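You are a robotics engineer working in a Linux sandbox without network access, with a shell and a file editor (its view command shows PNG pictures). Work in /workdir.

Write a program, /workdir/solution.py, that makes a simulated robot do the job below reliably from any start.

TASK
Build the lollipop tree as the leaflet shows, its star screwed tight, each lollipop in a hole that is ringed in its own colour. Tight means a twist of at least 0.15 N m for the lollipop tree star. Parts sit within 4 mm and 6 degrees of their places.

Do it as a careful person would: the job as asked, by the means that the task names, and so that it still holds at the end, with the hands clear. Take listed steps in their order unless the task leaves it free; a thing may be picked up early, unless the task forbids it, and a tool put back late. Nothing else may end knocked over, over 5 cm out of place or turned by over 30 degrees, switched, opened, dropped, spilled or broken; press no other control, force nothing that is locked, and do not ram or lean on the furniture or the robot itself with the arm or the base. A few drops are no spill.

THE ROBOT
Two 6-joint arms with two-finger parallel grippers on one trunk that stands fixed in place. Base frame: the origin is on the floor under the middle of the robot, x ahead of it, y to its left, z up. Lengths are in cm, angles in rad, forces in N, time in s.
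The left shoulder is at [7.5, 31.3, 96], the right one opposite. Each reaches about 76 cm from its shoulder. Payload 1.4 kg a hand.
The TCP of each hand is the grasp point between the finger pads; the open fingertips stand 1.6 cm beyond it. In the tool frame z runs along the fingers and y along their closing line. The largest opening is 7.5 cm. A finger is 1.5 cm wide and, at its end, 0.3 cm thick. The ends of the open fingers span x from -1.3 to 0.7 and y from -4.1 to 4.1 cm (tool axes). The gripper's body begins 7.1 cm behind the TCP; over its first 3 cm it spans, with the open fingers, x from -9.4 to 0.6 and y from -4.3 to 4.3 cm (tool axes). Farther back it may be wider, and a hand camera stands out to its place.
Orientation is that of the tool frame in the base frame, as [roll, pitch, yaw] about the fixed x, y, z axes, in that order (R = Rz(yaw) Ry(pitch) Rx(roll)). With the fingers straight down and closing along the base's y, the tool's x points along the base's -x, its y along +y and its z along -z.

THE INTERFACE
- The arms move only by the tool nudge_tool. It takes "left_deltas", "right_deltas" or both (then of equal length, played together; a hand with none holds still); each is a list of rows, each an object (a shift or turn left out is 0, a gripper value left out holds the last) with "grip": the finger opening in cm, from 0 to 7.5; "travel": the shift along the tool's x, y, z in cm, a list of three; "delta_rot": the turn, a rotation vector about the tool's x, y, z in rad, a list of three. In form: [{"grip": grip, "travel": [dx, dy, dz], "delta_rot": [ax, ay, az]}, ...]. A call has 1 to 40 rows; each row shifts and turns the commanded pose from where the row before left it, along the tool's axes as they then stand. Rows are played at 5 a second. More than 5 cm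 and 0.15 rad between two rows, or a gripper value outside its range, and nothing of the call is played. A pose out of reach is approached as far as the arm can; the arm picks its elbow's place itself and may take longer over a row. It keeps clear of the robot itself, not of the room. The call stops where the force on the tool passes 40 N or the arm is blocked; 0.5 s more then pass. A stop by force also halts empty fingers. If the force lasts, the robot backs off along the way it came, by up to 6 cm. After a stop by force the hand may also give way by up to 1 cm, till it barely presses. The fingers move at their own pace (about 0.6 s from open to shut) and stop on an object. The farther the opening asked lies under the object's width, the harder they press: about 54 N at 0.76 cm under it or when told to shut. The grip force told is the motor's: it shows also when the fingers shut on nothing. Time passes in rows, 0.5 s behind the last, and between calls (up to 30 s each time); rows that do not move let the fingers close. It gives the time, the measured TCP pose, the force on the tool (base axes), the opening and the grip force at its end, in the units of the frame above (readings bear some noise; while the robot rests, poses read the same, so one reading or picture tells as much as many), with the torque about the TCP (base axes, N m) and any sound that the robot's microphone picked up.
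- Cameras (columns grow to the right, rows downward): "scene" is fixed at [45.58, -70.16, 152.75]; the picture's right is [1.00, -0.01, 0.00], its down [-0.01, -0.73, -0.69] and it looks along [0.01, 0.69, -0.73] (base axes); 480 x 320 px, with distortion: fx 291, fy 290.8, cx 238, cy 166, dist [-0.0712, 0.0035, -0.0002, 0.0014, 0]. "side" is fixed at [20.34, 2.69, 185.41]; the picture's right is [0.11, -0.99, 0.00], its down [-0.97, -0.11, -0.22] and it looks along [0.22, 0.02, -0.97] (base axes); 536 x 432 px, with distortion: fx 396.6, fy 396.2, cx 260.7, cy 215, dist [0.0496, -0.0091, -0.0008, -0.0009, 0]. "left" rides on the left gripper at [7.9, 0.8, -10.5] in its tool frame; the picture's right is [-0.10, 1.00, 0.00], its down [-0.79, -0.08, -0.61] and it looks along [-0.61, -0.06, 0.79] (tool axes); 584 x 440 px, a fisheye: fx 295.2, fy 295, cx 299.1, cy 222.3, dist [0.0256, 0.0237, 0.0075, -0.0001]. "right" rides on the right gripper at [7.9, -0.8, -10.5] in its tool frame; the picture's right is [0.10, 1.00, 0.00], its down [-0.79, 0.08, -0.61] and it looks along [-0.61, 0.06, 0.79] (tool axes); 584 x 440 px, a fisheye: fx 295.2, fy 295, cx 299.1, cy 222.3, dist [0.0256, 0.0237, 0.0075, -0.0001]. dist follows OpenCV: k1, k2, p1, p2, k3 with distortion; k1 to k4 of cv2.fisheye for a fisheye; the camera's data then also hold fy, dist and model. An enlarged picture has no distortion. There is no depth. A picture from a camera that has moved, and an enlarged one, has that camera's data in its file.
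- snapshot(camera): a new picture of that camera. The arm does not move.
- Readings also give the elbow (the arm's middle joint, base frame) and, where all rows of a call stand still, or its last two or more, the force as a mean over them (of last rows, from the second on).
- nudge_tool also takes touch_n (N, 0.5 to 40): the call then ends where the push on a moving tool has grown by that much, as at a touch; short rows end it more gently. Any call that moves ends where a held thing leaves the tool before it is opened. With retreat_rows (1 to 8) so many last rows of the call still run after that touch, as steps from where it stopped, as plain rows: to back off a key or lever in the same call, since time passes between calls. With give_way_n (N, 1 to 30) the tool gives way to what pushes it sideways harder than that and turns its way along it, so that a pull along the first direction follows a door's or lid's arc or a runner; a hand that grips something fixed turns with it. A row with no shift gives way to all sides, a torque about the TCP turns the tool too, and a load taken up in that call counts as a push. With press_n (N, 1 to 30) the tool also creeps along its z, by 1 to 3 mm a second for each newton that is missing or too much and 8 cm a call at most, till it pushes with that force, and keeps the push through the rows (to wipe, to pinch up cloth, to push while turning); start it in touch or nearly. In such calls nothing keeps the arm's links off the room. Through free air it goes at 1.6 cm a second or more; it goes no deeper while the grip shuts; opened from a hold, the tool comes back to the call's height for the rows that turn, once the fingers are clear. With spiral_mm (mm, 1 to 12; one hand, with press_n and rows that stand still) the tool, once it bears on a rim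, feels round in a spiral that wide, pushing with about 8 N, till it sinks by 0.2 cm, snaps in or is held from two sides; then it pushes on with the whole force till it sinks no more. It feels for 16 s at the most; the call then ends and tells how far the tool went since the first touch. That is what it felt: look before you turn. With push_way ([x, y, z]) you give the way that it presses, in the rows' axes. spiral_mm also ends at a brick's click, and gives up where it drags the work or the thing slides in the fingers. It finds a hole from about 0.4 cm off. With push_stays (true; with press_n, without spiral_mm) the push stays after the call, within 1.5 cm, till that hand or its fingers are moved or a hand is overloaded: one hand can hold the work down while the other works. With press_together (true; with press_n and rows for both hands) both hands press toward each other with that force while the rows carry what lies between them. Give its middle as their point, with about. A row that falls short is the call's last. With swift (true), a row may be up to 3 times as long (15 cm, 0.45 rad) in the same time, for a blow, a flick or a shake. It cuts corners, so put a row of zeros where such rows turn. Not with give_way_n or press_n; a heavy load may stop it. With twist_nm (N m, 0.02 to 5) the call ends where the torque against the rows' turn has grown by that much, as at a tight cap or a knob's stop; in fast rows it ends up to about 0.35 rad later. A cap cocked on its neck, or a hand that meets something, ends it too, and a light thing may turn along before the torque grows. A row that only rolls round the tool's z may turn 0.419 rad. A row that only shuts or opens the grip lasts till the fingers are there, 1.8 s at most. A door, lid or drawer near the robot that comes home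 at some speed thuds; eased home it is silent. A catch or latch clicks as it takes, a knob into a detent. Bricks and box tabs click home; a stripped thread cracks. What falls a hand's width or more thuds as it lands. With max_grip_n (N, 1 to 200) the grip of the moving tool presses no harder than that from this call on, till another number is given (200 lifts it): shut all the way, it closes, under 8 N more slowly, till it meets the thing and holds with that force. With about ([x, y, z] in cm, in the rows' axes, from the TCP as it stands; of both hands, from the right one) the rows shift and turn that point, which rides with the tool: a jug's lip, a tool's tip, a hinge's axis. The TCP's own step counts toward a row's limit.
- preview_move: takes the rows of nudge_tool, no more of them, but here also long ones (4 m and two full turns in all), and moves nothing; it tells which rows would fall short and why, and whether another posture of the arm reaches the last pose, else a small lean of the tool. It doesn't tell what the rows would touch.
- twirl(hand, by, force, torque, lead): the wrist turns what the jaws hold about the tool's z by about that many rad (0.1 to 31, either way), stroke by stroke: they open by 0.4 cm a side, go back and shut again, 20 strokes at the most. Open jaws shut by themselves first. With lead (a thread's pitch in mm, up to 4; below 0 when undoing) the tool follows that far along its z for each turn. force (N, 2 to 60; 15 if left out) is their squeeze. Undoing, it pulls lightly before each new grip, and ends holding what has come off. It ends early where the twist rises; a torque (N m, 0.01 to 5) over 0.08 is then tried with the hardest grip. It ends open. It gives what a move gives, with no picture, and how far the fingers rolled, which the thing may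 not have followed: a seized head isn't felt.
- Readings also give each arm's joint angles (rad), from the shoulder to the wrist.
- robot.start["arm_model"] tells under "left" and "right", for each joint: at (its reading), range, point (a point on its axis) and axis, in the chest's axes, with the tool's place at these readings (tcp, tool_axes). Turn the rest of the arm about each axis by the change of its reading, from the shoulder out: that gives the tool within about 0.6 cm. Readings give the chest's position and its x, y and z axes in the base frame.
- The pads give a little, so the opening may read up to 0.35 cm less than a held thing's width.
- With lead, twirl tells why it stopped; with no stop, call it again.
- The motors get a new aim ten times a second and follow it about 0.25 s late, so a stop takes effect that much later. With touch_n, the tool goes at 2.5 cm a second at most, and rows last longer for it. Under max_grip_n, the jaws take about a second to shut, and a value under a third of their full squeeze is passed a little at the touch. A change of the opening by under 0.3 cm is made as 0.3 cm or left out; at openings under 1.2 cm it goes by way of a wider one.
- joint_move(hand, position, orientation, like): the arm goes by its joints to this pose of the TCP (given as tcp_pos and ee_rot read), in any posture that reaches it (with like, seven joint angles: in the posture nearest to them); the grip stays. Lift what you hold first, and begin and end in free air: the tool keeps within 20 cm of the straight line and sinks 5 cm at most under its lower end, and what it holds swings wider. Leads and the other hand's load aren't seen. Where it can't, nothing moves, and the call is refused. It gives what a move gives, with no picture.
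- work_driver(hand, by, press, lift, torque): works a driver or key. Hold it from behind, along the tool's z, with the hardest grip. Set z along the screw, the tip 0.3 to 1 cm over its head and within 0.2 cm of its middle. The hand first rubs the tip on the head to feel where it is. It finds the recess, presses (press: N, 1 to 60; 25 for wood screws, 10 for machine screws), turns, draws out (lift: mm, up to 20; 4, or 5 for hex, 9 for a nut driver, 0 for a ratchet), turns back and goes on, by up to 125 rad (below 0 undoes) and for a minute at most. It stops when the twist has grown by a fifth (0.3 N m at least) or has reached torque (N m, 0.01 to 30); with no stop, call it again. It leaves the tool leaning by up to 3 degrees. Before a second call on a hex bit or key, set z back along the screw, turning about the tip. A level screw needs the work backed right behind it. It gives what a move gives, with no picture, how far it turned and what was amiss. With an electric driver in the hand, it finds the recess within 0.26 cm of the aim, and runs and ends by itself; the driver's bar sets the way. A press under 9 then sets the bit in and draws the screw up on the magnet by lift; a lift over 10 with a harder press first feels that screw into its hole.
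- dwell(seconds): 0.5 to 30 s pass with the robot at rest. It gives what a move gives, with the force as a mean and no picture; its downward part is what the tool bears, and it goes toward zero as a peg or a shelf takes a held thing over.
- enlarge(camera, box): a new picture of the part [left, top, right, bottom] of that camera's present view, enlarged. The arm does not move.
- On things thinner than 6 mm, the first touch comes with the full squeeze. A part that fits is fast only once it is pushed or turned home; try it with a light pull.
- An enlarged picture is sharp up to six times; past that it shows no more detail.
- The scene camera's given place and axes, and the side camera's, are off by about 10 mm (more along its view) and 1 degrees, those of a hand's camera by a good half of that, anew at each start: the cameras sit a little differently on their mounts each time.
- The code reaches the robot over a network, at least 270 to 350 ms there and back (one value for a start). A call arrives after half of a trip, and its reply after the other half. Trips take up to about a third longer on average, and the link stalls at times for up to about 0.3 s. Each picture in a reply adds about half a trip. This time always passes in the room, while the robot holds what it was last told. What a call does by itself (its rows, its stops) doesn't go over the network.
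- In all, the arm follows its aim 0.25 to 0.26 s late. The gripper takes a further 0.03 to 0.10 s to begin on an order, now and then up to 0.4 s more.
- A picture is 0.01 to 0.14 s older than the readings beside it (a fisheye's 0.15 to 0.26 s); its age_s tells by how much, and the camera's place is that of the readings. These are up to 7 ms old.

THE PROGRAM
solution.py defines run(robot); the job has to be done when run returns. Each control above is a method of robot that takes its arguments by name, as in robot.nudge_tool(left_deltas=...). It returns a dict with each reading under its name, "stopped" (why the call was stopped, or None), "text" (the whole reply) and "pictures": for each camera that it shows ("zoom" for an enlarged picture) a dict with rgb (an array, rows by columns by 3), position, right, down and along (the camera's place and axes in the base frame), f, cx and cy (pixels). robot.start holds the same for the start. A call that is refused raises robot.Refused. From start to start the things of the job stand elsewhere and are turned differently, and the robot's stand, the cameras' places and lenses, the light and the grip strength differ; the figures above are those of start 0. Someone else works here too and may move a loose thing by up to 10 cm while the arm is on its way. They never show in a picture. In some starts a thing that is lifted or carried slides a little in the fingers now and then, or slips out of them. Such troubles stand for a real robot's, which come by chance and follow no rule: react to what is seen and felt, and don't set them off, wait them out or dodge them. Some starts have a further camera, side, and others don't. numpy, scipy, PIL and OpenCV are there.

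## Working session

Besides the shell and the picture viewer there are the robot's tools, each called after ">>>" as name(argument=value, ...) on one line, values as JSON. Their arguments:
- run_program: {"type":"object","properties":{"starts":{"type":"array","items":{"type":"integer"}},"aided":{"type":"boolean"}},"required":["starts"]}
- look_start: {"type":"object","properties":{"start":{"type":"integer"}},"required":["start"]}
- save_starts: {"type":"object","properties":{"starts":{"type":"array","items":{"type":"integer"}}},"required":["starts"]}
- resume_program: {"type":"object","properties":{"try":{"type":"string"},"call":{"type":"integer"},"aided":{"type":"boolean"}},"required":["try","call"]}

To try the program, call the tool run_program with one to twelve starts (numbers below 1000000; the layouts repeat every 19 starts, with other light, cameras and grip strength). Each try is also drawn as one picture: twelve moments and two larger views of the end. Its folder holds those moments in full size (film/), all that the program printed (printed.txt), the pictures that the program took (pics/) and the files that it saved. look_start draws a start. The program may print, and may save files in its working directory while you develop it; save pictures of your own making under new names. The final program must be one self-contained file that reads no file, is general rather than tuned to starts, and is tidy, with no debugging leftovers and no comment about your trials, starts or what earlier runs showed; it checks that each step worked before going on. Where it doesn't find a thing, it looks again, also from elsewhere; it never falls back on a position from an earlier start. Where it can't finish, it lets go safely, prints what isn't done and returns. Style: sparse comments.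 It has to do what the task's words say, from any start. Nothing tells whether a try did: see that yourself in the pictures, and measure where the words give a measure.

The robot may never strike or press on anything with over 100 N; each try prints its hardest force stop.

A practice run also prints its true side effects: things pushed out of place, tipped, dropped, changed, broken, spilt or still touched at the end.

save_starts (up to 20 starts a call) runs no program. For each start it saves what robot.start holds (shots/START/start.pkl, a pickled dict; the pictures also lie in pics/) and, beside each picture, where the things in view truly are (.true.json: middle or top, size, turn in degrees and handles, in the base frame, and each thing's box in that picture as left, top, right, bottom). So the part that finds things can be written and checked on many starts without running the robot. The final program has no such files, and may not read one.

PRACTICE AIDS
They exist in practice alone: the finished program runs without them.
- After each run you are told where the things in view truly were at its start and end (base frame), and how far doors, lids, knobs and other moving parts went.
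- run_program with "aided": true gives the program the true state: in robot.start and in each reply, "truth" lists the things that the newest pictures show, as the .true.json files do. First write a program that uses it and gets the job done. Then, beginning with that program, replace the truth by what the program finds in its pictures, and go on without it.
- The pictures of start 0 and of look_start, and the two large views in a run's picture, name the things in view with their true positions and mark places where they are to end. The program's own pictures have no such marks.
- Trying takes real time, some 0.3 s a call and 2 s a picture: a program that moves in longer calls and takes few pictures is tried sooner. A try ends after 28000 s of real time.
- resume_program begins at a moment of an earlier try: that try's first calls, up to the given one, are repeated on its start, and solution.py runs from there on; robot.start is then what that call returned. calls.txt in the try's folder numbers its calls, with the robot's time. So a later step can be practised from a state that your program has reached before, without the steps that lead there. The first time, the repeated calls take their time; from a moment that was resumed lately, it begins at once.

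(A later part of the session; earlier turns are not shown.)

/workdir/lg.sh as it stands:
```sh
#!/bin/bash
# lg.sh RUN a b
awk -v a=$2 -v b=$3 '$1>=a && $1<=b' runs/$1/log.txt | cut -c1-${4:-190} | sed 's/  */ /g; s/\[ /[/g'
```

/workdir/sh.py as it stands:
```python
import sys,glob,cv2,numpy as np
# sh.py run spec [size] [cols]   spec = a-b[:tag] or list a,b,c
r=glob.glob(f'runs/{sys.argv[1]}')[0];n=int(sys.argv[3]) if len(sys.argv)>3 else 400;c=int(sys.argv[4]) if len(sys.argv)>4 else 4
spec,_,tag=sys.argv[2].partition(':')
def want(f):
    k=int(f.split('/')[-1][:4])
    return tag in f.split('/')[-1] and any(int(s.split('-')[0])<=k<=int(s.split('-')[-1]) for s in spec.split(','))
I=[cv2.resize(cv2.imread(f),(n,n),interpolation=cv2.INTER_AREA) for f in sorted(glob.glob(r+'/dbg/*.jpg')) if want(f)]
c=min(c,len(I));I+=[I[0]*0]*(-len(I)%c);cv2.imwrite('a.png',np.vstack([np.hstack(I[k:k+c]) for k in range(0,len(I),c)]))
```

```bash
cd /workdir && cat dev/p8.py dev/p8a.py dev/p8b.py dev/p9.py dev/dbg.py dev/e9.py
```

```text
# ---------------------------------------------------------------- joining

def radial(mouth):
    """The frame of a mouth on the tree, with x pointing away from the trunk."""
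    return pose(mouth) @ turn(Z, np.arctan2(mouth[1], mouth[0]))


class Joint:
    """Leads an arm's load to a mouth: a hole's rim or a peg's top, with z up."""

    def __init__(self, arm, mouth):
        self.arm, self.thing = arm, arm.load
        self.entry = pose(ENTRY[self.thing.kind] * Z)
        self.bias = at(arm.bias)
        self.face(mouth)

    def face(self, mouth):
        M = inv(mouth) @ self.thing.T
        yaw = np.arctan2(M[1, 0] - M[0, 1], M[0, 0] + M[1, 1])
        self.hole, self.mouth = mouth, mouth @ turn(Z, yaw - wrap(yaw, PI / 2) * (SYMMETRY[self.thing.kind] == 4))

    @property
    def tip(self):
        return at(inv(self.mouth) @ self.thing.T @ self.entry)

    def tool(self, point, tilt=0 * Z):
        return self.mouth @ pose(point) @ turn(tilt) @ inv(self.entry) @ self.arm.hold

    def move(self, point, tilt=0 * Z, speed=2.5, **options):
        self.arm.slide(pose(self.bias) @ self.tool(point, tilt), speed, **options)
        LOG('      to', np.array(point), 'tip', self.tip, 'tilt', np.degrees(rotvec(inv(self.mouth) @ self.thing.T)), 'F', self.arm.force)  #D
        return self.tip

    def trace(self, points, tilt=0 * Z):
        self.arm.slide([pose(self.bias) @ self.tool(point, tilt) for point in points], 1.5)
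        LOG('      trace', np.array(points[-1]), 'tip', self.tip, 'tilt', np.degrees(rotvec(inv(self.mouth) @ self.thing.T)), 'F', self.arm.force)  #D
        return self.tip

    def correct(self, miss, share):
        self.bias = self.bias - share * self.mouth[:3, :3] @ miss

    def hover(self, point, tilt=0 * Z, within=0.12, tries=3):
        for _ in range(tries):
            miss = self.move(point, tilt) - point
            if norm(miss[:2]) < within and abs(miss[2]) < 0.25:
                break
            self.correct(miss, 0.6)

    def drop_in(self, offset):
        """Tries to slip the load's tip in by lowering it straight."""
        for _ in range(2):
            self.hover(offset + 0.35 * Z)
            if self.move(offset - 0.75 * Z, speed=1.5)[2] < -0.38:
                return True
        return False

    def dip(self, corner):
        return np.cross(Z, unit(corner)) * (0.18 if self.thing.kind == 'trunk' else -0.15)

    def corner_in(self, corner, offset):
        """Dips one corner of a square joint in, slides it home along the diagonal and straightens up."""
        tilt = self.dip(corner)
        self.hover(offset - 0.25 * corner + 0.85 * Z, tilt, 0.15, 2)
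        self.move(offset - 0.25 * corner - 0.5 * Z, tilt, 1.5)
        self.move(offset + 0.45 * corner - 0.7 * Z, tilt, 1.2)
        self.move(offset + 0.1 * corner - 1.2 * Z, speed=1.5)
        return self.tip[2] < -0.55

    def push_home(self):
        """Pushes the load down, rocking it if it sticks."""
        depth = SUNK[self.thing.kind]
        for tilt in [0 * Z, *circle(4, 0.035), 0 * Z]:
            tip = self.move(-(depth + 0.9) * Z, tilt)
            if tip[2] < 0.4 - depth:
                self.move([*tip[:2], tip[2] - 0.2])
                return True
        return False

    @property
    def down(self):
        """The way to aim for a straight push down, as the arm yields mostly at its shoulder."""
        out = (at(self.mouth) - self.arm.shoulder) @ self.mouth[:3, :3]
        return -Z + out * [1, 1, 0] * out[2] / norm(out[:2]) ** 2

    def feel_in(self, random):
        """Presses a stick's tip into its hole; where it misses, drags it lightly across."""
        self.hover(0.3 * Z, tries=2)
        hole, path = 0 * Z, [0 * Z]
        for k in range(5):
            tip = self.trace(path + list(hole + circle(4, 0.15) + np.linspace(0.4, 1.0, 4)[:, None] * self.down))
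            if tip[2] < -0.4:
                return True
            hole, path = random.normal(0, 0.04 * k, 3) * [1, 1, 0], []
            way = unit((hole - tip) * [1, 1, 0])
            for pull in 0.4, 0.7, 1.0:
                if tip[2] > -0.2 and (hole - tip) @ way > 0.03:
                    self.correct(Z * (tip[2] > 0.1), 0.2)
                    tip = self.trace([hole + 0.3 * self.down, hole + pull * way + 0.3 * self.down])
        return False

    def sink(self):
        """Lowers a stick till it bears on its hole's bottom; beside the hole it would go deeper."""
        bottom, path = -SUNK['lollipop'] * Z, []
        for press, least in (0.9, 1.35), (1.2, 1.25):
            depth = -self.trace([*path, bottom, bottom + press * self.down])[2]
            if depth > least:
                self.trace([bottom + 0.2 * self.down])
                return depth < 2.05
            path = list(circle(4, 0.3, -2))
        return False


class Fitter(Hands):
    def marks(self, upper):
        """What can be seen of the tree's base or of its upper part, in the base's frame."""
        if not upper:
            return ring_pieces(BASE_HOLES, self.ring_colours)
        return ring_pieces(TIER_HOLES + BODY * Z, ['pink'] * 4) + [('steel', tube(0.3, ROD - 0.9, ROD, 12))]

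    def tree_view(self, arm, thing, mouth, upper, radius=9.5):
        near = np.array([points.mean(0) for _, points in self.marks(upper)])
        return self.sight(arm, thing, carry(self.base, near[norm((near - mouth)[:, :2]) < radius]), 1.5)

    def tree_in(self, view, mouth, upper, doubt=1):
        """The tree's pose as a view shows it around a mouth, and how well."""
        spread = doubt * np.array([0.25, 0.25, 0.12, 0.025, 0.025, 0.05] if upper else [0.25, 0.25, 0.12, 0.008, 0.008, 0.015])
        attempt = lambda shift: fit([view], self.marks(upper), pose(shift) @ self.base, spread, pivot=pose(mouth * [1, 1, 0]))
        first = attempt(0 * Z)
        tree, quality = first if first[1] > 0.45 else max(first, *map(attempt, circle(6, 0.7)), key=lambda result: result[1])
        LOG('   tree', carry(tree, [mouth])[0] - carry(self.base, [mouth])[0], np.degrees(rotvec(tree @ inv(self.base))), 'q', quality)  #D
        return tree, quality

    def line_up(self, joint, mouth, height, doubtful=False):
        """Hovers over a mouth, given in the base's frame, and measures both the load and the tree; gives the change at the tip."""
        arm, upper = joint.arm, mouth[2] > 0 and joint.thing.kind != 'tier'
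        point = height * Z
        if joint.thing.kind == 'lollipop':
            # The white tip shows best against the far side of the coloured ring.
            eye = at(inv(joint.mouth) @ joint.tool(point) @ arm.eye)
            behind = -0.85 * unit(eye * [1, 1, 0])
            point = behind + (eye - behind) * height / eye[2]
        joint.move(point, speed=4)
        view = self.tree_view(arm, joint.thing, mouth, upper)
        before, tip = arm.hold, joint.tip
        if not self.check_hold(arm, view) or doubtful:
            self.examine(arm, view)
        if norm(rotvec(inv(before) @ arm.hold)) > 0.2:
            raise Trouble(f'the {joint.thing.name} has turned in the hand')
        tree, quality = self.tree_in(view, mouth, upper)
        SHOT(view, 'tree', (self.marks(upper), tree), (arm.load.pieces, arm.load.T))  #D
        if quality < 0.2:
            raise Shifted('the tree is not where it was')
        joint.face(tree @ radial(mouth))
        return norm(joint.tip - tip)

    def enter(self, joint, mouth, offset, doubtful):
        """Tries once to push the load home."""
        arm, kind = joint.arm, joint.thing.kind
        lead = (ROD - SHAFT) * (kind == 'tier')
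        if self.line_up(joint, mouth, lead + 0.9, doubtful) > 0.35:
            self.line_up(joint, mouth, lead + 0.9)
        if kind == 'lollipop':
            return joint.feel_in(self.random) and joint.sink()
        if SYMMETRY[kind] == 4:
            if lead:
                joint.hover((lead + 0.5) * Z)
            corners = brick([-1, 1], [-1, 1], [0])
            tools = np.array([joint.tool(0 * Z, joint.dip(corner)) for corner in corners])
            cost = self.trial(arm, tools, [(0 * Z, 0, arm.width), (Z, 0, arm.width)], [joint.thing])
            entered = joint.corner_in(corners[np.argmin(cost + self.random.uniform(0, 0.5, 4))], offset)
        else:
            entered = joint.drop_in(offset)
        return entered and (kind == 'star' or joint.push_home())

    def seat(self, arm, mouth, T):
        """Joins the load, still held, to the tree; T is the tool's pose when it is home."""
        thing = arm.load
        self.park(self.other(arm))
        self.go(arm, arm.ik(pose(RISE[thing.kind] * Z) @ T))
        joint = Joint(arm, self.base @ radial(mouth))
        ahead = unit(at(inv(self.base @ pose(mouth)) @ T @ arm.eye) * [1, 1, 0])
        try:
            for k, offset in enumerate(0.2 * np.array([0 * Z, 0 * Z, *self.random.permutation([ahead, -ahead]), *np.cross([Z, -Z], ahead)])):
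                if self.enter(joint, mouth, offset, k % 2 and thing.kind == 'lollipop'):
                    return joint
            raise Trouble(f'the {thing.name} does not go in')
        except Trouble:
            arm.retreat(max(RISE[thing.kind] - SUNK[thing.kind] - joint.tip[2], 0.5) * Z)
            raise

    def leave(self, joint):
        """Lets go of a part that is home and sees that it stays there."""
        arm, thing = joint.arm, joint.thing
        self.let_go(arm, 0.8)
        thing.T = home = joint.mouth @ pose(-(SUNK[thing.kind] + ENTRY[thing.kind]) * Z)
        seen = self.spot(arm, thing, [], 2)
        off = thing.middle - carry(home, [MIDDLE[thing.kind] * Z])[0]
        LOG('   left', off, axis(thing.T), TRUTH(arm.robot, thing), arm.robot.clock)  #D
        if not seen or norm(off) > 1.3:
            raise Lost(thing)


# ---------------------------------------------------------------- the star

PLATE = [g for g in GRASPS['star'] if g.zone == 'plate' and g.finish < NEVER]
NOTCH = 2 * PI / NOTCHES
TIGHT = 0.27


class Turner(Fitter):
    def best_stroke(self, star):
        """Arm, grasp, its pose on the star and the number of notches for the next clockwise stroke."""
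        T = star.T @ spins(NOTCHES)[:, None] @ np.array([g.G for g in PLATE])
        stages = [(0 * Z, 0, 2.7), (0 * Z, 2.5, 4), (0 * Z, BACK, 5)]
        failed = sum(8 * np.exp(-(norm(T - F).sum(-1) / 1.5) ** 2) for F in star.failures[-3:])
        reach = sweeps(np.array([self.trial(arm, T, stages, [star]) + failed for arm in self.arms]))
        onward = reach.max((0, 2))
        onward = np.maximum(onward, np.roll(onward, NOTCHES // 2))
        options = [(n + 0.8 * min(onward[spin - n + d] for d in (-1, 0, 1)) - 2 * PLATE[k].finish, a, k, spin, n)
                   for a, k, spin in itertools.product((0, 1), range(len(PLATE)), (0, NOTCHES // 2)) for n in range(1, reach[a, spin, k] + 1)]
        if not options:
            raise Trouble('the star is out of reach')
        _, a, k, spin, n = max(options)
        return self.arms[a], PLATE[k], spins(NOTCHES)[spin] @ PLATE[k].G, n

    def stroke(self, arm, notches):
        """Turns the held star clockwise and lets it go; tells whether the twist beyond the arm's friction was tight."""
        star = arm.load
        start = pose(-0.2 * Z) @ arm.bias @ star.T
        turned, firm = 0.0, []
        while turned < notches - 0.1 and len(firm) < 6 and (len(firm) < 2 or np.mean(firm[-2:]) < TIGHT):
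            steps = turned + np.linspace(0, 0.4 if firm else min(3, notches - turned), 2 if firm else 4)[1:]
            path = arm.ik(start @ turn(Z, -steps * NOTCH) @ arm.hold)
            if leeway(path).min() < 0:
                break
            arm.play(list(path), **({} if firm else {'twist_nm': 0.18}))
            turned = steps[-1] if not arm.stopped else max(turned + 0.3, -rotvec(inv(start) @ star.T)[2] / NOTCH)
            net = arm.torque[2] - np.median(arm.idle_twist)
            firm = firm + [net] if net > 0.15 or (arm.stopped and not firm) else []
            LOG('      turn', turned * 7.5, 'w', arm.width, 'M', arm.torque[2], 'net', net) if firm else 0  #D
            if not firm:
                arm.idle_twist.append(arm.torque[2])
        tight = len(firm) == 6 or len(firm) > 1 and np.mean(firm[-2:]) >= TIGHT
        if tight:
            # The trunk has been turned to the end of its play in the base; this eases it back to the middle.
            arm.slide(pose(at(start)) @ turn(Z, 0.065) @ pose(-at(star.T)) @ arm.T)
        self.let_go(arm, 1.8)
        return tight

    def start_thread(self, arm):
        """Gives the star, which the arm holds on the rod, its first turn."""
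        star, loose = arm.load, arm.width + 1.8
        T = star.T @ turn(Z, -np.arange(1, 13) * NOTCH) @ arm.hold
        self.stroke(arm, np.cumprod(self.trial(arm, T, [(0 * Z, 0, loose), (0 * Z, 5, loose)], [star]) < 4).sum())

    def tighten(self, star):
        """Screws the star down, the hands taking turns."""
        star.failures, unseen, felt = [], 0, False
        for _ in range(40):
            arm, grasp, G, notches = self.best_stroke(star)
            self.park(self.other(arm))
            star.failures.append(star.T @ G)
            if not self.reach(arm, arm.ik(star.T @ G @ pose(-BACK * Z)), 4.0):
                continue
            unseen = 0 if self.spot(arm, star, [], 2) else unseen + 1
            if unseen == 3:
                raise Lost(star)
            if unseen:
                continue
            LOG('stroke', arm.name, notches, at(inv(self.base) @ star.T), arm.robot.clock)  #D
            down = at(inv(self.base) @ star.T)[2] < BODY + HUB + BEAD + 0.25
            arm.slide(arm.bias @ star.T @ G, 6)
            if self.close(arm, star, grasp, G, 4.0):
                star.failures, before, felt = [], felt, self.stroke(arm, notches)
                if felt and (down or before):
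                    return
        raise Trouble('the star does not get tight')


# ---------------------------------------------------------------- the lollipops

LEANING = 0.07
FULL, ASKEW = 0.42, {False: 0.2, True: 0.15}
DEPTH = {False: 1.6, True: 1.48}


def pushers():
    """Ways to push a ball along z: their bother, the hand's opening, and the tool's poses around the ball's middle."""
    def around(point, way, rolls):
        return turn(Z, rolls) @ inv(frame(point, way, np.cross(Y, way) + 1e-3 * X))

    for edge, way in ([0, 0, 1.6], Z), ([0.6, 0, 1.6], unit([1, 0, 1.5])), ([0.6, 0, 1.6], unit([1.5, 0, 1])), ([0.62, 0, 0.9], X):
        yield 0, 1.7, around(edge + 1.05 * way, way, np.add.outer([0, PI], [-0.35, -0.17, 0, 0.17, 0.35]).ravel())
        yield 4, 0, around(edge + BALL * way, way, np.arange(36) * PI / 18)
    for side, width, slope in itertools.product((1, -1), (3.5, 4.6), (0, 0.3, 0.55)):
        yield 3 + 4 * slope, width, turn(Y, -slope) @ around([-0.2, side * (BALL - width / 2), 0.9], side * Y, np.arange(36) * PI / 18)


class Planter(Turner):
    """A loose stick leans in its hole: within bounds along or across the tree's rim, too far between these ways."""
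< truncated lines 303-442 >
... Z)


class Job(Planter):
    def __init__(self, robot):
        super().__init__(robot)
        self.refused, self.slots, self.last_seen, self.tight = robot.Refused, [], {}, False

    def build(self):
        self.survey()
        self.assemble()

    def assemble(self):
        core = [Slot('trunk', 0 * Z), Slot('tier', SHAFT * Z), Slot('bead', ROD * Z), Slot('star', ROD * Z)]
        lower = sorted(map(Slot, self.ring_colours, BASE_HOLES), key=lambda slot: -slot.mouth[0])
        upper = sorted([Slot('pink', hole + BODY * Z) for hole in TIER_HOLES], key=lambda slot: -slot.mouth[0])
        self.slots = core + lower + upper
        for _ in range(4):
            self.tight = all(map(self.fill, core)) and self.attempt(self.tighten, core[-1].thing)
            if self.tight:
                break
            self.attempt(self.refind_base)
            self.attempt(self.inspect, core)
        else:
            return
        self.attempt(self.refind_base)
        for _ in range(3):
            self.plant(lower)
            self.plant(upper)
            self.finish(lower, upper)
            if all(slot.thing for slot in self.slots):
                break

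    def finish(self, lower, upper):
        """Straightens the lollipops, which a jolt may upset again, till one look finds them all well or one missing."""
        slots = lower + upper
        for rounds_left in range(7, -1, -1):
            seen = all([self.attempt(self.inspect, lower), self.attempt(self.inspect, upper)])
            if not all(slot.thing for slot in slots):
                return
            # On the tier even a square lean is close to the limit, so those are set upright while there is time.
            todo = [(slot, slot.upper and rounds_left > 1) for slot in slots]
            todo = [(slot, upright) for slot, upright in todo if self.remedies(slot.thing, slot.mouth, upright)]
            LOG('ROUND', rounds_left, seen, [s.label for s, _ in todo], self.arms[0].robot.clock); SAVE(f'at{CALLS[0]}', (self,))  #D
            if seen and not todo:
                return
            # A push away from the trunk is apt to shake the tree, so those come before the others on the tier.
            for slot, upright in sorted(todo, key=lambda item: item[1] and 1 + (self.lean(item[0].thing, item[0].mouth)[0] > -FULL)):
                self.straighten(slot, upright)

    def attempt(self, step, *details):
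        """Runs a step; where it fails, deals with the trouble and gives False."""
        try:
            step(*details)
            return True
        except (Trouble, self.refused, ValueError, IndexError) as trouble:
            LOG('TROUBLE', repr(trouble), '' if isinstance(trouble, Trouble) else traceback.format_exc())  #D
            with contextlib.suppress(Trouble, self.refused):
                self.recover(trouble)
            return False

    def recover(self, trouble):
        for arm in self.arms:
            if arm.load and arm.load.placed:
                self.let_go(arm, 1.2)
        if isinstance(trouble, Lost):
            self.forget(trouble.thing)
        elif isinstance(trouble, Shifted):
            self.refind_base()

    def forget(self, thing):
        arm = thing.holder
        if arm and arm.width > EMPTY:
            with contextlib.suppress(Lost):
                self.set_aside(arm)
        if thing.holder:
            arm.load, thing.holder = None, None
        self.last_seen[thing.label] = thing.middle, thing.failures
        self.things.remove(thing)
        for slot in self.slots:
            if slot.thing is thing:
                slot.thing = None

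    def plant(self, slots):
        """Fills the open slots, first those whose lollipops are easy to pick."""
        for limit in 18, NEVER:
            for k, slot in enumerate(slots):
                # A hole at the back is hard to get at between filled ones.
                hinders = any(not s.thing and s.mouth[0] > 4 and norm(s.mouth - slot.mouth) < 6 for s in slots[:k])
                if not slot.thing and (limit == NEVER or not hinders):
                    self.fill(slot, limit)

    def askew(self, slot):
        return slot.thing and slot.kind == 'lollipop' and self.remedies(slot.thing, slot.mouth)

    def undone(self, slots):
        return [slot for slot in slots if not slot.thing or self.askew(slot)]

    def straighten(self, slot, upright):
        for _ in range(5):
            choices = slot.thing and self.remedies(slot.thing, slot.mouth, upright)
            if choices and self.attempt(self.push, slot.thing, slot.mouth, choices, 0.16 if upright else 0.05):
                continue
            if not self.askew(slot):
                return
            self.attempt(self.set_again, slot.thing, slot.mouth)

    def fill(self, slot, limit=NEVER):
        """Fills a slot, unless picking a thing for it costs more than the limit."""
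        for _ in range(6):
            if slot.thing or self.attempt(self.supply, slot, limit):
                break
        self.empty_hands()
        LOG('FILLED' if slot.thing else 'OPEN', slot.label, slot.mouth, self.arms[0].robot.clock); SAVE(f'at{CALLS[0]}', (self,))  #D
        return bool(slot.thing)

    def supply(self, slot, limit):
        place = self.base @ slot.home
        held = [arm.load for arm in self.arms if arm.load and arm.load.label == slot.label]
        loose = held or self.loose(slot.label)
        if not loose or slot.thing:
            return
        outlook = self.outlook(loose[0], [place])
        costs = [0 if t.holder else self.best_pick(t, outlook)[0] for t in loose]
        if min(costs) < min(limit + min(cost.min() for cost in outlook.values()), NEVER):
            thing = loose[np.argmin(costs)]
            self.mount(thing, slot, self.bring(thing, place, outlook))

    def mount(self, thing, slot, T):
        arm = thing.holder
        joint = self.seat(arm, slot.mouth, T)
        slot.thing, thing.placed = thing, True
        if thing.kind == 'star':
            self.start_thread(arm)
        elif thing.kind == 'lollipop':
            self.release(joint, slot.mouth)
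        else:
            self.leave(joint)
            thing.T = self.base @ slot.home

    def empty_hands(self):
        for arm in self.arms * 3:
            if arm.load:
                self.attempt(self.set_aside, arm)

    def loose(self, label):
        """The things with this label that are still to be placed; missing ones are looked for."""
        known = lambda: [t for t in self.things if t.label == label]
        middle, failures = self.last_seen.pop(label, (None, []))
        areas = [(pose([*middle[:2], self.floor + 2]), 10, 4)] if middle is not None else []
        sides = sorted((-1, 1), key=lambda side: -side * (middle[1] if areas else 1))
        areas += [(self.mat @ pose([3, 24 * side, 2]), 22, 8) for side in sides]
        views = []
        for centre, half, count in areas:
            if len(known()) >= WANTED[label]:
                break
            arm = self.arms[int(centre[1, 3] < self.base[1, 3])]
            self.park(self.other(arm))
            self.cover(arm, level_grid(centre, (-min(half, 18), min(half, 18) + 1), (-half, half + 1), 2.5).reshape(-1, 3), count, views)
            for thing in self.find(label, list(views)):
                LOG('   found', thing.name, at(thing.T), axis(thing.T))  #D
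                if len(known()) < WANTED[label] and all(norm(thing.middle - t.middle) > 2 for t in known()):
                    thing.failures = failures
                    self.admit(thing)
        return [t for t in known() if not t.placed]

    def admit(self, thing):
        """Takes note of a thing that has been found, be it in its slot or loose."""
        for slot in self.slots:
            home = self.base @ slot.home
            if not slot.thing and slot.label == thing.label and norm(thing.middle - at(home) - MIDDLE[thing.kind] * Z) < 1.4:
                slot.thing, thing.placed = thing, True
                thing.T = thing.T if thing.kind == 'star' else home
        if thing.placed or all(solid.distance(thing.middle) > 0.6 for t in self.things if t.placed for solid in solids_of(t)):
            self.things.append(thing)

    def refind_base(self):
        """Finds the base anew from its rings; what is on it moves along."""
        views = []
        for arm in self.arms:
            self.park(self.other(arm))
            self.cover(arm, carry(self.base, BASE_HOLES), 2, views, 32)
        marks = [(view.on_level(px, self.base[2, 3]), hole) for view in views for px, hue, _ in ring_marks(view, 31) if view.ray(px)[2] < -0.4
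                 for hole, colour in zip(BASE_HOLES, self.ring_colours) if hue[colour] < min(hue.values()) + 0.1]
        if len(marks) < 12:
            raise Trouble('the base is not in sight')
        points, holes = map(np.array, zip(*marks))
        turns = pose(R=self.base[:3, :3]) @ turn(Z, np.arange(-1.55, 1.55, 0.03))
        middles = points - carry(turns, holes)
        votes = np.array([np.maximum(0.8 - cdist(m, m), 0).sum(1) for m in middles])
        k, n = np.unravel_index(votes.argmax(), votes.shape)
        base, count = fit_rings(views, pose(middles[k, n]) @ turns[k], BASE_HOLES, [1, 1, 0.05, 0.002, 0.002, 0.1], (1.0, 0.6, 0.4))
        LOG('   base', at(inv(self.base) @ base), np.degrees(rotvec(inv(self.base) @ base)), count)  #D
        if count < 6:
            raise Trouble('the base is not in sight')
        for thing in self.things:
            if thing.placed:
                thing.T = base @ inv(self.base) @ thing.T
        self.base = base

    def inspect(self, slots):
        """Looks filled slots over: opens those whose things are gone and measures how the lollipops lean."""
        views, filled = [], [slot for slot in slots if slot.thing]
        extent = np.r_[carry(self.base, [slot.mouth for slot in slots]), carry(self.base, [slot.mouth + 6 * Z for slot in slots])]
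        for k, arm in enumerate(self.arms * 2):
            unseen = [slot.thing.middle for slot in filled if k < 2 or len(slot.thing.showing(views)) < 2]
            if unseen:
                self.park(self.other(arm))
                self.cover(arm, np.array(unseen), 1 + (len(slots) > 4 or k > 1), views, enlarge=extent)
        for slot in filled:
            if len(slot.thing.showing(views)) < 2:
                LOG('GONE', slot.label, slot.mouth)  #D
                self.forget(slot.thing)
                continue
            seen = [self.standing(slot.thing, slot.mouth, view) for view in slot.thing.showing(views)[:4] if slot.kind == 'lollipop']
            if any(seen):
                ball = np.median([at(s[1]) for s in seen if s], 0)
                slot.thing.T = self.base @ radial(slot.mouth) @ frame(ball, ball + 0.9 * Z)
                LOG('   SEEN', slot.label, slot.mouth, ball[:2], *[at(s[1])[:2] for s in seen if s], 'truth', TRUTH(self.arms[0].robot, slot.thing))  #D

    def withdraw(self):
        self.empty_hands()
        for arm in self.arms * 2:
            self.attempt(self.park, arm)
        faults = [f'{slot.label} ({"askew" if slot.thing else "missing"})' for slot in self.undone(self.slots)] if self.slots else ['the whole tree']
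        faults += ['star (not tight)'] * (not self.tight)
        print('Not done: ' + ', '.join(faults) if faults else 'The lollipop tree is built.')
import traceback, pickle, time, os, io, types
np.set_printoptions(precision=2, suppress=True, linewidth=170)
CALLS = [0]
OFF = os.environ.get('OFF')
def LOG(*a):
    a = [round(float(x), 2) if isinstance(x, (float, np.floating)) else x for x in a]
    if OFF: print(*a)
    else:
        with open('log.txt', 'a') as f: print(CALLS[0], *a, file=f)
_G = globals()
class _P(pickle.Pickler):
    def persistent_id(self, o):
        if type(o).__name__ in ('Robot', 'Spy'): return 'robot'
        if isinstance(o, type) and _G.get(o.__name__) is o and o.__module__ == __name__: return 'class:' + o.__name__
        if isinstance(o, dict) and 'smooth' in o: return 'cache'
class _U(pickle.Unpickler):
    robot = None
    def find_class(self, m, n):
        return Exception if n == 'Refused' else super().find_class(m, n)
    def persistent_load(self, k):
        return self.robot if k == 'robot' else {} if k == 'cache' else _G.get(k[6:], _G['Job'])
def SAVE(name, obj):
    if OFF: return
    with open(name + '.pkl', 'wb') as f: _P(f).dump(obj)
def LOAD(path, robot=None):
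    u = _U(open(path, 'rb')); u.robot = robot
    return u.load()
class Spy:
    def __init__(self, robot):
        self.r = robot; self.start = robot.start; self.Refused = robot.Refused; self.truth = robot.start.get('truth'); self.clock = 0
    def __getattr__(self, name):
        def call(**kw):
            CALLS[0] += 1
            r = getattr(self.r, name)(**kw)
            if r.get('truth'): self.truth = r['truth']
            self.clock = r.get('clock', self.clock); self.last = r
            for k in r:
                if 'sound' in k or 'heard' in k: LOG('   SOUND', k, r[k])
            return r
        return call
KEEP = 1
def SHOT(v, tag, *shapes):
    if OFF: return
    im = v.rgb.copy(); os.makedirs('dbg', exist_ok=True)
    if KEEP: SAVE(f'dbg/{CALLS[0]:04d}_{tag}', (v, shapes))
    for pieces, T in shapes:
        p, n, px, w = edges(v, pieces, T, .1)
        for a, b in zip(v.project(carry(T, p)), w):
            cv2.circle(im, tuple(int(round(c)) for c in a), 1, (0, 255, 0) if b > .25 else (255, 0, 0), -1)
    cv2.putText(im, f'{CALLS[0]} {tag}', (5, 30), 0, 1, (255, 255, 0), 2)
    os.makedirs('dbg', exist_ok=True); cv2.imwrite(f'dbg/{CALLS[0]:04d}_{tag}.jpg', im[..., ::-1])
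def REVIVE(path, robot, cls):
    robot = Spy(robot); t, *rest = LOAD(path, robot); t.__class__ = cls
    for a in t.arms: a.robot = robot; a.read(robot.start); a.__dict__.setdefault('idle_twist', [.1])
    for x in t.things: x.failures = []; x.label = x.colour if x.kind == 'lollipop' else x.kind; x.pieces = Thing(x.kind, x.T, x.colour if x.kind == 'lollipop' else None).pieces
    level = t.arms[0].shoulder[2]; t.stand = [block((-30, -44, level - 16), (17.7, 44, level - 6)), block((-12, -7, level - 6), (6, 7, level + 90))]
    for s in t.__dict__.get('slots', []): s.upper = s.mouth[2] > 0
    t.refused = robot.Refused; t.__dict__.setdefault('slots', []); t.__dict__.setdefault('last_seen', {}); t.tight = True
    for a in t.arms: a.rest = np.array([0.35 * a.side, -0.3, 1.8, 1.22, 0, 0])
    return t
def TRUTH(robot, thing):
    L = [x for x in robot.truth or [] if thing.name.split()[0] in x['name']]
    x = min(L, key=lambda x: norm(at(thing.T) - x['centre'])) if L else None
    return x and (x['centre'], x['tilt'], x['yaw'])


def run(robot):
    robot = Spy(robot)  #D
    job = Job(robot)
    try:
        job.build()
    except Exception as trouble:
        print('Stopped:', trouble)
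        LOG(traceback.format_exc())  #D
    job.withdraw()
    LOG('END', robot.clock, [(x['name'][:3], x['tilt']) for x in robot.truth or []])  #D
```

```bash
cd /workdir && export OMP_NUM_THREADS=1 OPENBLAS_NUM_THREADS=1; ./lg.sh 054_start2 500 560 220; python sh.py 054_start2 521-527,630-636,752-758
```

```text
500 evidence 1.98 3.18
501 evidence 2.01 5.36
501 hold red lollipop right [5.17 -0.19 0.33] [0.99 -0.02 -0.11] moved [0.39 -0.23 0.41] 0.9 q 0.79
503 evidence 2.35 0.52
503 spot red lollipop [0.05 0.04 -0.04] [-0.15 -0.27 -0.42] q 0.72
509 take right ball off [-0.02 0.13 0.07] [0.14 -0.28 0.24]
510 width 2.48 2.62 54.1
514 evidence 7.59 0.55
514 hold red lollipop right [-0.2 -0.07 0.86] [-0.13 0.64 -0.76] moved [-0.02 -0.07 0.03] 0.55 q 0.55
516 setting 11.55 0.64 least 17.34
519 to [-0.05 0.08 0.9 ] tip [0.02 -0.02 0.71] tilt [-0.18 -0.15 -0.13] F [-4.8 -0.4 -0.9]
521 evidence 1.04 5.79
521 hold red lollipop right [-0.17 -0.05 0.89] [-0.13 0.64 -0.76] moved [0.04 0.02 0.03] 0.0 q 0.11
527 evidence 4.16 1.21
527 hold red lollipop right [-0.17 -0.05 0.89] [-0.13 0.64 -0.76] moved [0.04 0.02 0.03] 0.0 q 0.11
528 TROUBLE Lost('the red lollipop got lost') 
528 set aside red lollipop [39.87 -23.84 76.63] [-0.11 0.98 0.14] 3.0
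545 found red lollipop [40.06 -24. 76.52] [-0.08 0.99 0.14]
545 pick red lollipop 24.39 left stick [48.69 16.78 76.33] axis in tool [-1. 0. 0.] 1.98 901.0
550 evidence 7.72 0.27
550 spot red lollipop [0.16 -0.09 0.05] [0.06 0.06 0.26] q 0.8
552 evidence 7.69 1.19
552 spot red lollipop [-0. -0. 0.04] [-0.82 -0.8 -0.35] q 0.87
557 take left stick off [-0.07 -0.17 0.17] [0.1 -0.01 -0.03]
558 width 0.24 0.38 54.3
559 stop left stopped in row 5 (left hand): the held thing left the tool; the commanded pose is now the measured one [44.21 21.35 80.55] [0.3 -0.5 -0.1] 0.0
559 TROUBLE Lost('the red lollipop got lost') 
```

View /workdir/a.png

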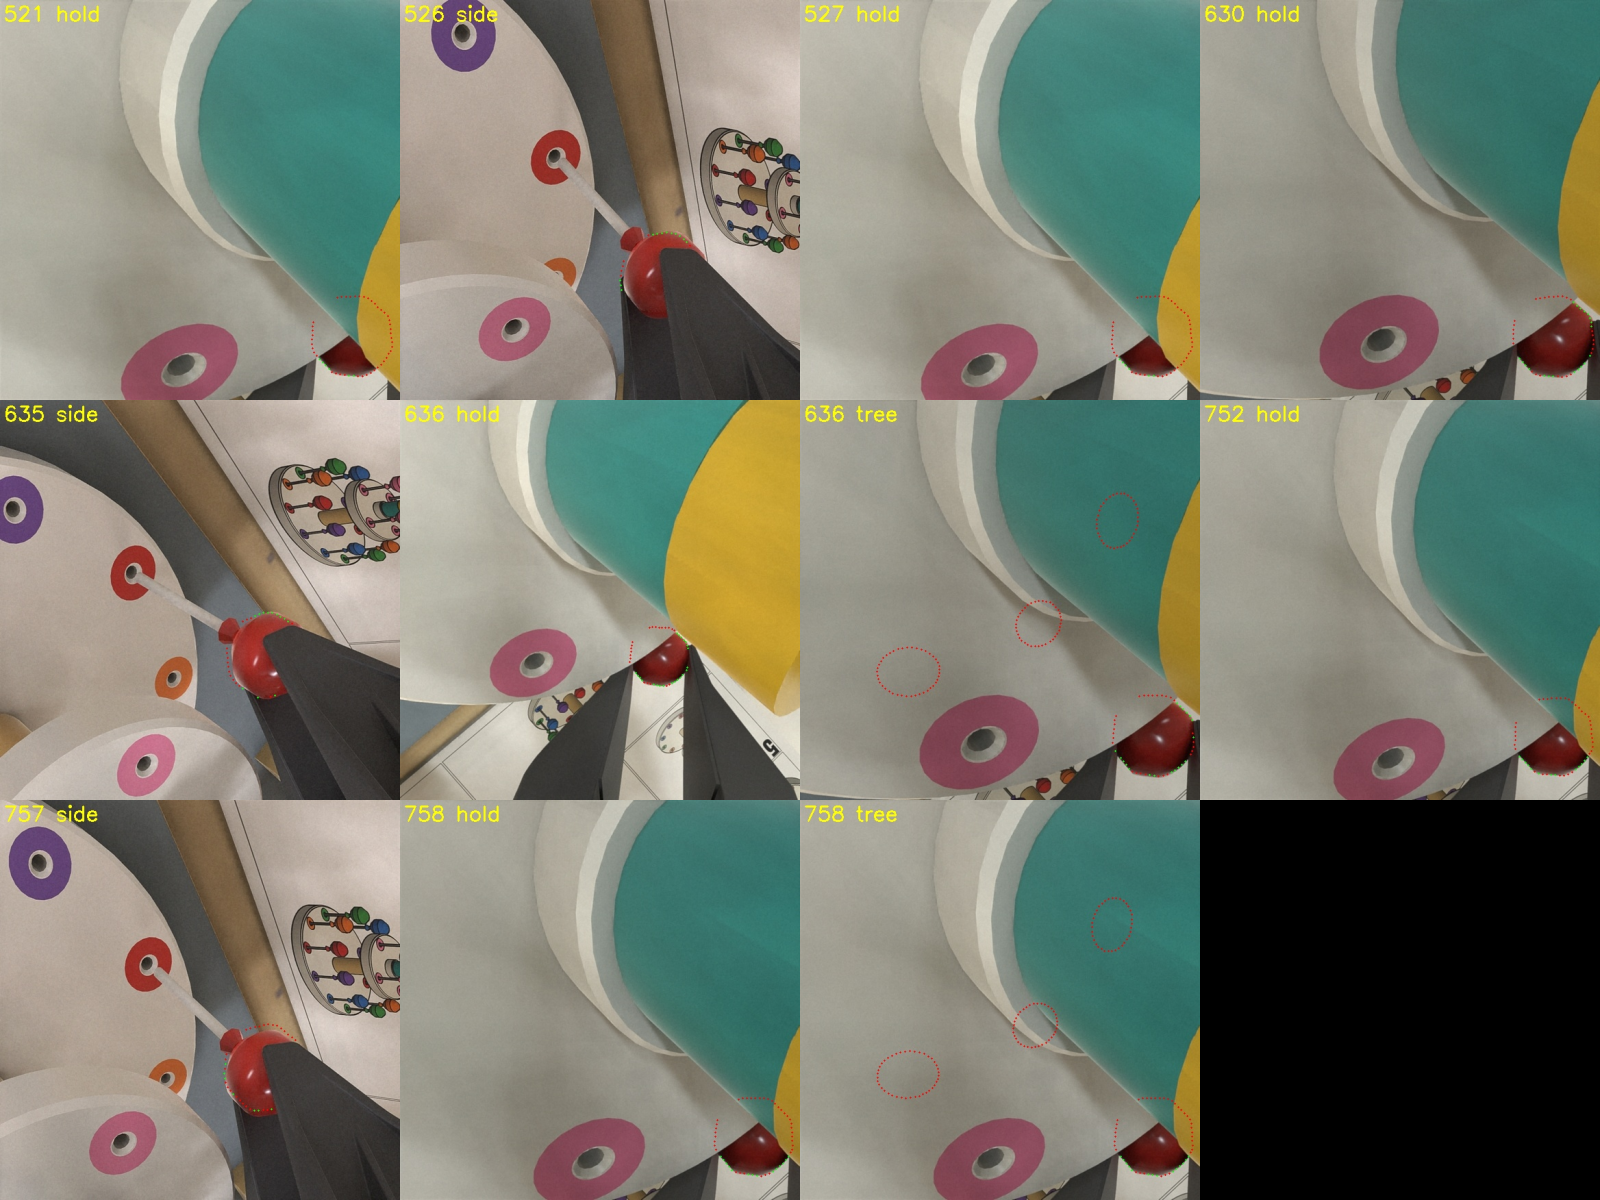

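```bash
cd /workdir && sed -n 22,152p dev/p8b.py; sed -n 1,22p dev/p9.py
```

```text
class Planter(Turner):
    """A loose stick leans in its hole: within bounds along or across the tree's rim, too far between these ways."""

    def standing(self, thing, mouth, view=None, arm=None):
        """The frame of a hole and a lollipop's pose in it, as a view or an arm's camera shows them; or None."""
        upper = mouth[2] > 0
        view = view or self.tree_view(arm, thing, mouth, upper, 13)
        tree, certain = self.tree_in(view, mouth, upper, 2)
        hole = frame(at(tree @ radial(mouth)), axis(self.base), axis(tree @ radial(mouth), 0))
        guesses = np.array([at(inv(hole) @ thing.T) * [1, 1, 0]] if thing.holder else [0 * Z, *circle(4, 0.7)])
        doubt = 0.2 if thing.holder else 0.5
        T, quality = locate([view], thing, hole @ pose(guesses + (TIP - DEPTH[upper]) * Z), [doubt, doubt, 0.03] + [1e-3] * 3, pose())
        ball = at(inv(hole) @ T)
        LOG('   ball', ball, 'from', at(inv(hole) @ thing.T), 'q', quality); SHOT(view, 'ball', (thing.pieces, T), (self.marks(upper), tree))  #D
        if certain > 0.2 and quality > 0.42 and norm(ball[:2]) < 1.3:
            return hole, frame(ball, ball + 0.9 * Z)
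        return None

    def release(self, joint, mouth):
        """Lets go of a lollipop so that it leans squarely, or on the tier ready for a push, and measures how it stands."""
        arm, thing, upper = joint.arm, joint.thing, mouth[2] > 0
        if seen := self.standing(thing, mouth, arm=arm):
            thing.T = seen[0] @ seen[1]
            arm.hold = inv(thing.T) @ arm.T
            joint.face(seen[0])
        ways = circle(4, 1.3 if upper else 1, 0, upper * PI / 4)
        sides = ways @ (inv(joint.mouth) @ joint.hole)[:3, :3].T
        bottom, tilts, spares = -DEPTH[upper] * Z, LEANING * np.cross(Z, sides), (1.6, 1.2, 0.8)
        tools = np.array([joint.tool(bottom, tilt) for tilt in tilts])
        cost = np.array([self.trial(arm, tools, [(0 * Z, back, arm.width + spare) for back in (0, 1.5, 3, 5)], [thing], 0.2) - spare for spare in spares])
        cost += self.random.uniform(0, 0.5, 4)
        cost += [min(self.best_push(thing, joint.hole, -0.6 * way)[0], 9) for way in ways] if upper else [0, 0.6, 0.4, 0.6]
        n, k = np.unravel_index(cost.argmin(), cost.shape)
        joint.trace([bottom + 0.1 * Z] * 2 + [bottom + 0.08 * sides[k] + (0.05 if upper else 0.15) * joint.down] * 2, tilts[k])
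        LOG('   release', k, spares[n], cost[n], 'closing', axis(inv(joint.hole) @ arm.T, 1), 'ball', at(inv(joint.hole) @ thing.T), 'axis', np.degrees(axis(inv(joint.hole) @ thing.T)[:2]))  #D
        self.let_go(arm, spares[n])
        seen = self.standing(thing, mouth, arm=arm)
        if not seen and not self.spot(arm, thing, [], 2):
            raise Lost(thing)
        thing.T = self.base @ radial(mouth) @ (seen[1] if seen else pose((TIP - SUNK['lollipop']) * Z))
        LOG('   LEAN', thing.name, seen and at(seen[1]), 'truth', TRUTH(arm.robot, thing), arm.robot.clock)  #D

    def remedies(self, thing, mouth, upright=False):
        """The axes of its hole along which a push would bring a lollipop nearer to leaning squarely, or to standing upright."""
        lean = np.abs(self.lean(thing, mouth))
        full = [way for way in (X, Y) if lean @ way > FULL]
        if upright:
            return full + [X + Y] * (len(full) == 2)
        return [X + Y - way for way in full if lean @ (X + Y - way) > ASKEW[mouth[2] > 0]]

    def set_again(self, thing, mouth):
        """Takes hold of a lollipop in its hole and lets it go anew."""
        before, thing.failures = at(thing.T), []
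        self.pick(thing, dict.fromkeys(self.arms, np.array([g.finish for g in GRASPS['lollipop']])))
        arm = thing.holder
        self.release(Joint(arm, pose(at(thing.T) - before) @ self.base @ radial(mouth)), mouth)

    def best_push(self, thing, hole, stroke):
        """Cost, arm, opening and the tool's pose for touching a lollipop's ball to push it by a stroke in its hole's frame."""
        options, way = [], hole[:3, :3] @ unit(stroke)
        for arm, (bother, width, poses) in itertools.product(self.arms, pushers()):
            if width != 1.7 and np.abs(stroke[:2]).min() > 0.3:
                continue
            T = frame(at(thing.T), way, Z) @ poses
            cost = np.maximum(self.trial(arm, T, [(-0.4 * way, back, width) for back in (0, 1.5, 3, 5)], []),
                              self.trial(arm, T, [(norm(stroke) * way, back, width + (width == 1.7)) for back in (0, 2)], [thing]))
            cost += bother + sum(8 * np.exp(-(norm(T - F).sum(-1) / 2) ** 2) for F in thing.failures) + 6 * (width == 1.7) * axis(T, 1)[:, 2] ** 2
            alive = cost < NEVER
            if alive.any():
                E = T[alive] @ arm.eye
                marks = carry(hole, [*circle(4, 1.0), 6 * Z])
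                shown = arm.lens.sample(unhidden(arm.lens), arm.lens.pixel(carry(inv(E), marks))).mean(1)
                rays = unit(at(thing.T) - at(E))
                cost[alive] += 8 * (1 - shown) + 6 * self.blindness(at(E), marks, thing) + 3 * (rays @ way) ** 2 + 6 * (1 + rays[:, 2]) ** 2
                cost[alive] += 0.2 * np.abs(arm.ik(T[alive]) - arm.q).max(1)
                options.append((cost.min(), arm, width, T[cost.argmin()]))
        return min(options, key=lambda option: option[0], default=(NEVER, None, None, None))

    def push(self, thing, mouth, choices, past):
        """Pushes a standing lollipop's ball along one of a choice of axes, from the side on which it leans to just past the middle."""
        hole, lean = self.base @ radial(mouth), self.lean(thing, mouth)
        options = []
        for axes in choices:
            goal = np.where(axes, -past, np.where(np.abs(lean) > FULL, 0.65, past)) * np.sign(lean)
            cost, *rest = self.best_push(thing, hole, (goal - lean) * axes)
            options.append((cost - 4 * sum(axes), *rest, goal, unit(-np.sign(lean) * axes)))
        cost, arm, width, T, goal, way = min(options, key=lambda option: option[0])
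        ahead = hole[:3, :3] @ way
        LOG('push', mouth, 'from', lean, 'to', goal, cost, arm and (arm.name, width, axis(T), ahead @ T[:3, :3]), self.arms[0].robot.clock)  #D
        if cost > (12 if mouth[2] else 6):
            raise Trouble(f'the {thing.name} cannot be pushed')
        self.park(self.other(arm))
        thing.failures.append(T)
        self.go(arm, arm.ik(pose(-0.4 * ahead) @ T @ pose(-4 * Z)), width)
        touch, seen = carry(inv(T), [at(thing.T)])[0], self.gauge(arm, thing, mouth)
        if not seen or norm(self.lean(thing, mouth) - lean) > 0.35:
            return
        hole, lean, target = seen[0], self.lean(thing, mouth), goal + at(seen[1]) * Z
        start = pose(carry(hole, [target + ((lean - goal) @ way - 0.4) * way])[0] - carry(T, [touch])[0]) @ T
        lacking = lambda: target - carry(inv(hole) @ arm.T, [touch])[0]
        across = lambda miss: np.clip(0.6 * (miss - (miss @ way) * way), -0.2, 0.2)
        nudge = lambda shift, speed: arm.slide(pose(hole[:3, :3] @ shift) @ arm.fk(arm.aim), speed)
        arm.slide(arm.bias @ start, 4)
        arm.settle(start, touch, 0.2, 1)
        for _ in range(7):
            if lacking() @ way > 0.5:
                nudge(across(lacking()) + min(lacking() @ way - 0.35, 0.28) * way, 0.8)
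                LOG('      run-up', lacking())  #D
        for _ in range(6):
            left = goal - self.lean(thing, mouth) if self.gauge(arm, thing, mouth) else 0 * Z
            LOG('   pushed', self.lean(thing, mouth), 'hand', carry(inv(hole) @ arm.T, [touch])[0], TRUTH(arm.robot, thing))  #D
            if left @ way < 0.06:
                break
            nudge(across(left * (width == 1.7) + lacking() * Z) * (left @ way > 0.25) + min(0.6 * left @ way, 0.2) * way, 0.3)
        if width == 1.7:
            arm.grip(2.7)
            self.gauge(arm, thing, mouth); LOG('   opened', self.lean(thing, mouth), TRUTH(arm.robot, thing))  #D
        arm.slide(pose(-0.5 * ahead) @ arm.fk(arm.aim))
        arm.back_off(4)
        self.gauge(arm, thing, mouth)
        thing.failures.pop()
        LOG('   PUSHED', self.lean(thing, mouth), TRUTH(arm.robot, thing), arm.robot.clock)  #D

    def lean(self, thing, mouth):
        return at(inv(self.base @ radial(mouth)) @ thing.T) * [1, 1, 0]

    def gauge(self, arm, thing, mouth):
        seen = self.standing(thing, mouth, arm=arm)
        if seen:
            thing.T = self.base @ radial(mouth) @ seen[1]
        return seen


# ---------------------------------------------------------------- the job

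class Slot:
    """A place on the tree: what belongs there, its mouth in the base's frame, and the thing that fills it."""

    def __init__(self, label, mouth):
        self.label, self.mouth, self.thing = label, mouth, None
        self.kind, self.upper = 'lollipop' if label in SWEETS else label, mouth[2] > 0
        self.home = radial(mouth) @ pose(-(SUNK[self.kind] + ENTRY[self.kind]) * Z)


class Job(Planter):
    def __init__(self, robot):
        super().__init__(robot)
        self.refused, self.slots, self.last_seen, self.tight = robot.Refused, [], {}, False

    def build(self):
        self.survey()
        self.assemble()
```

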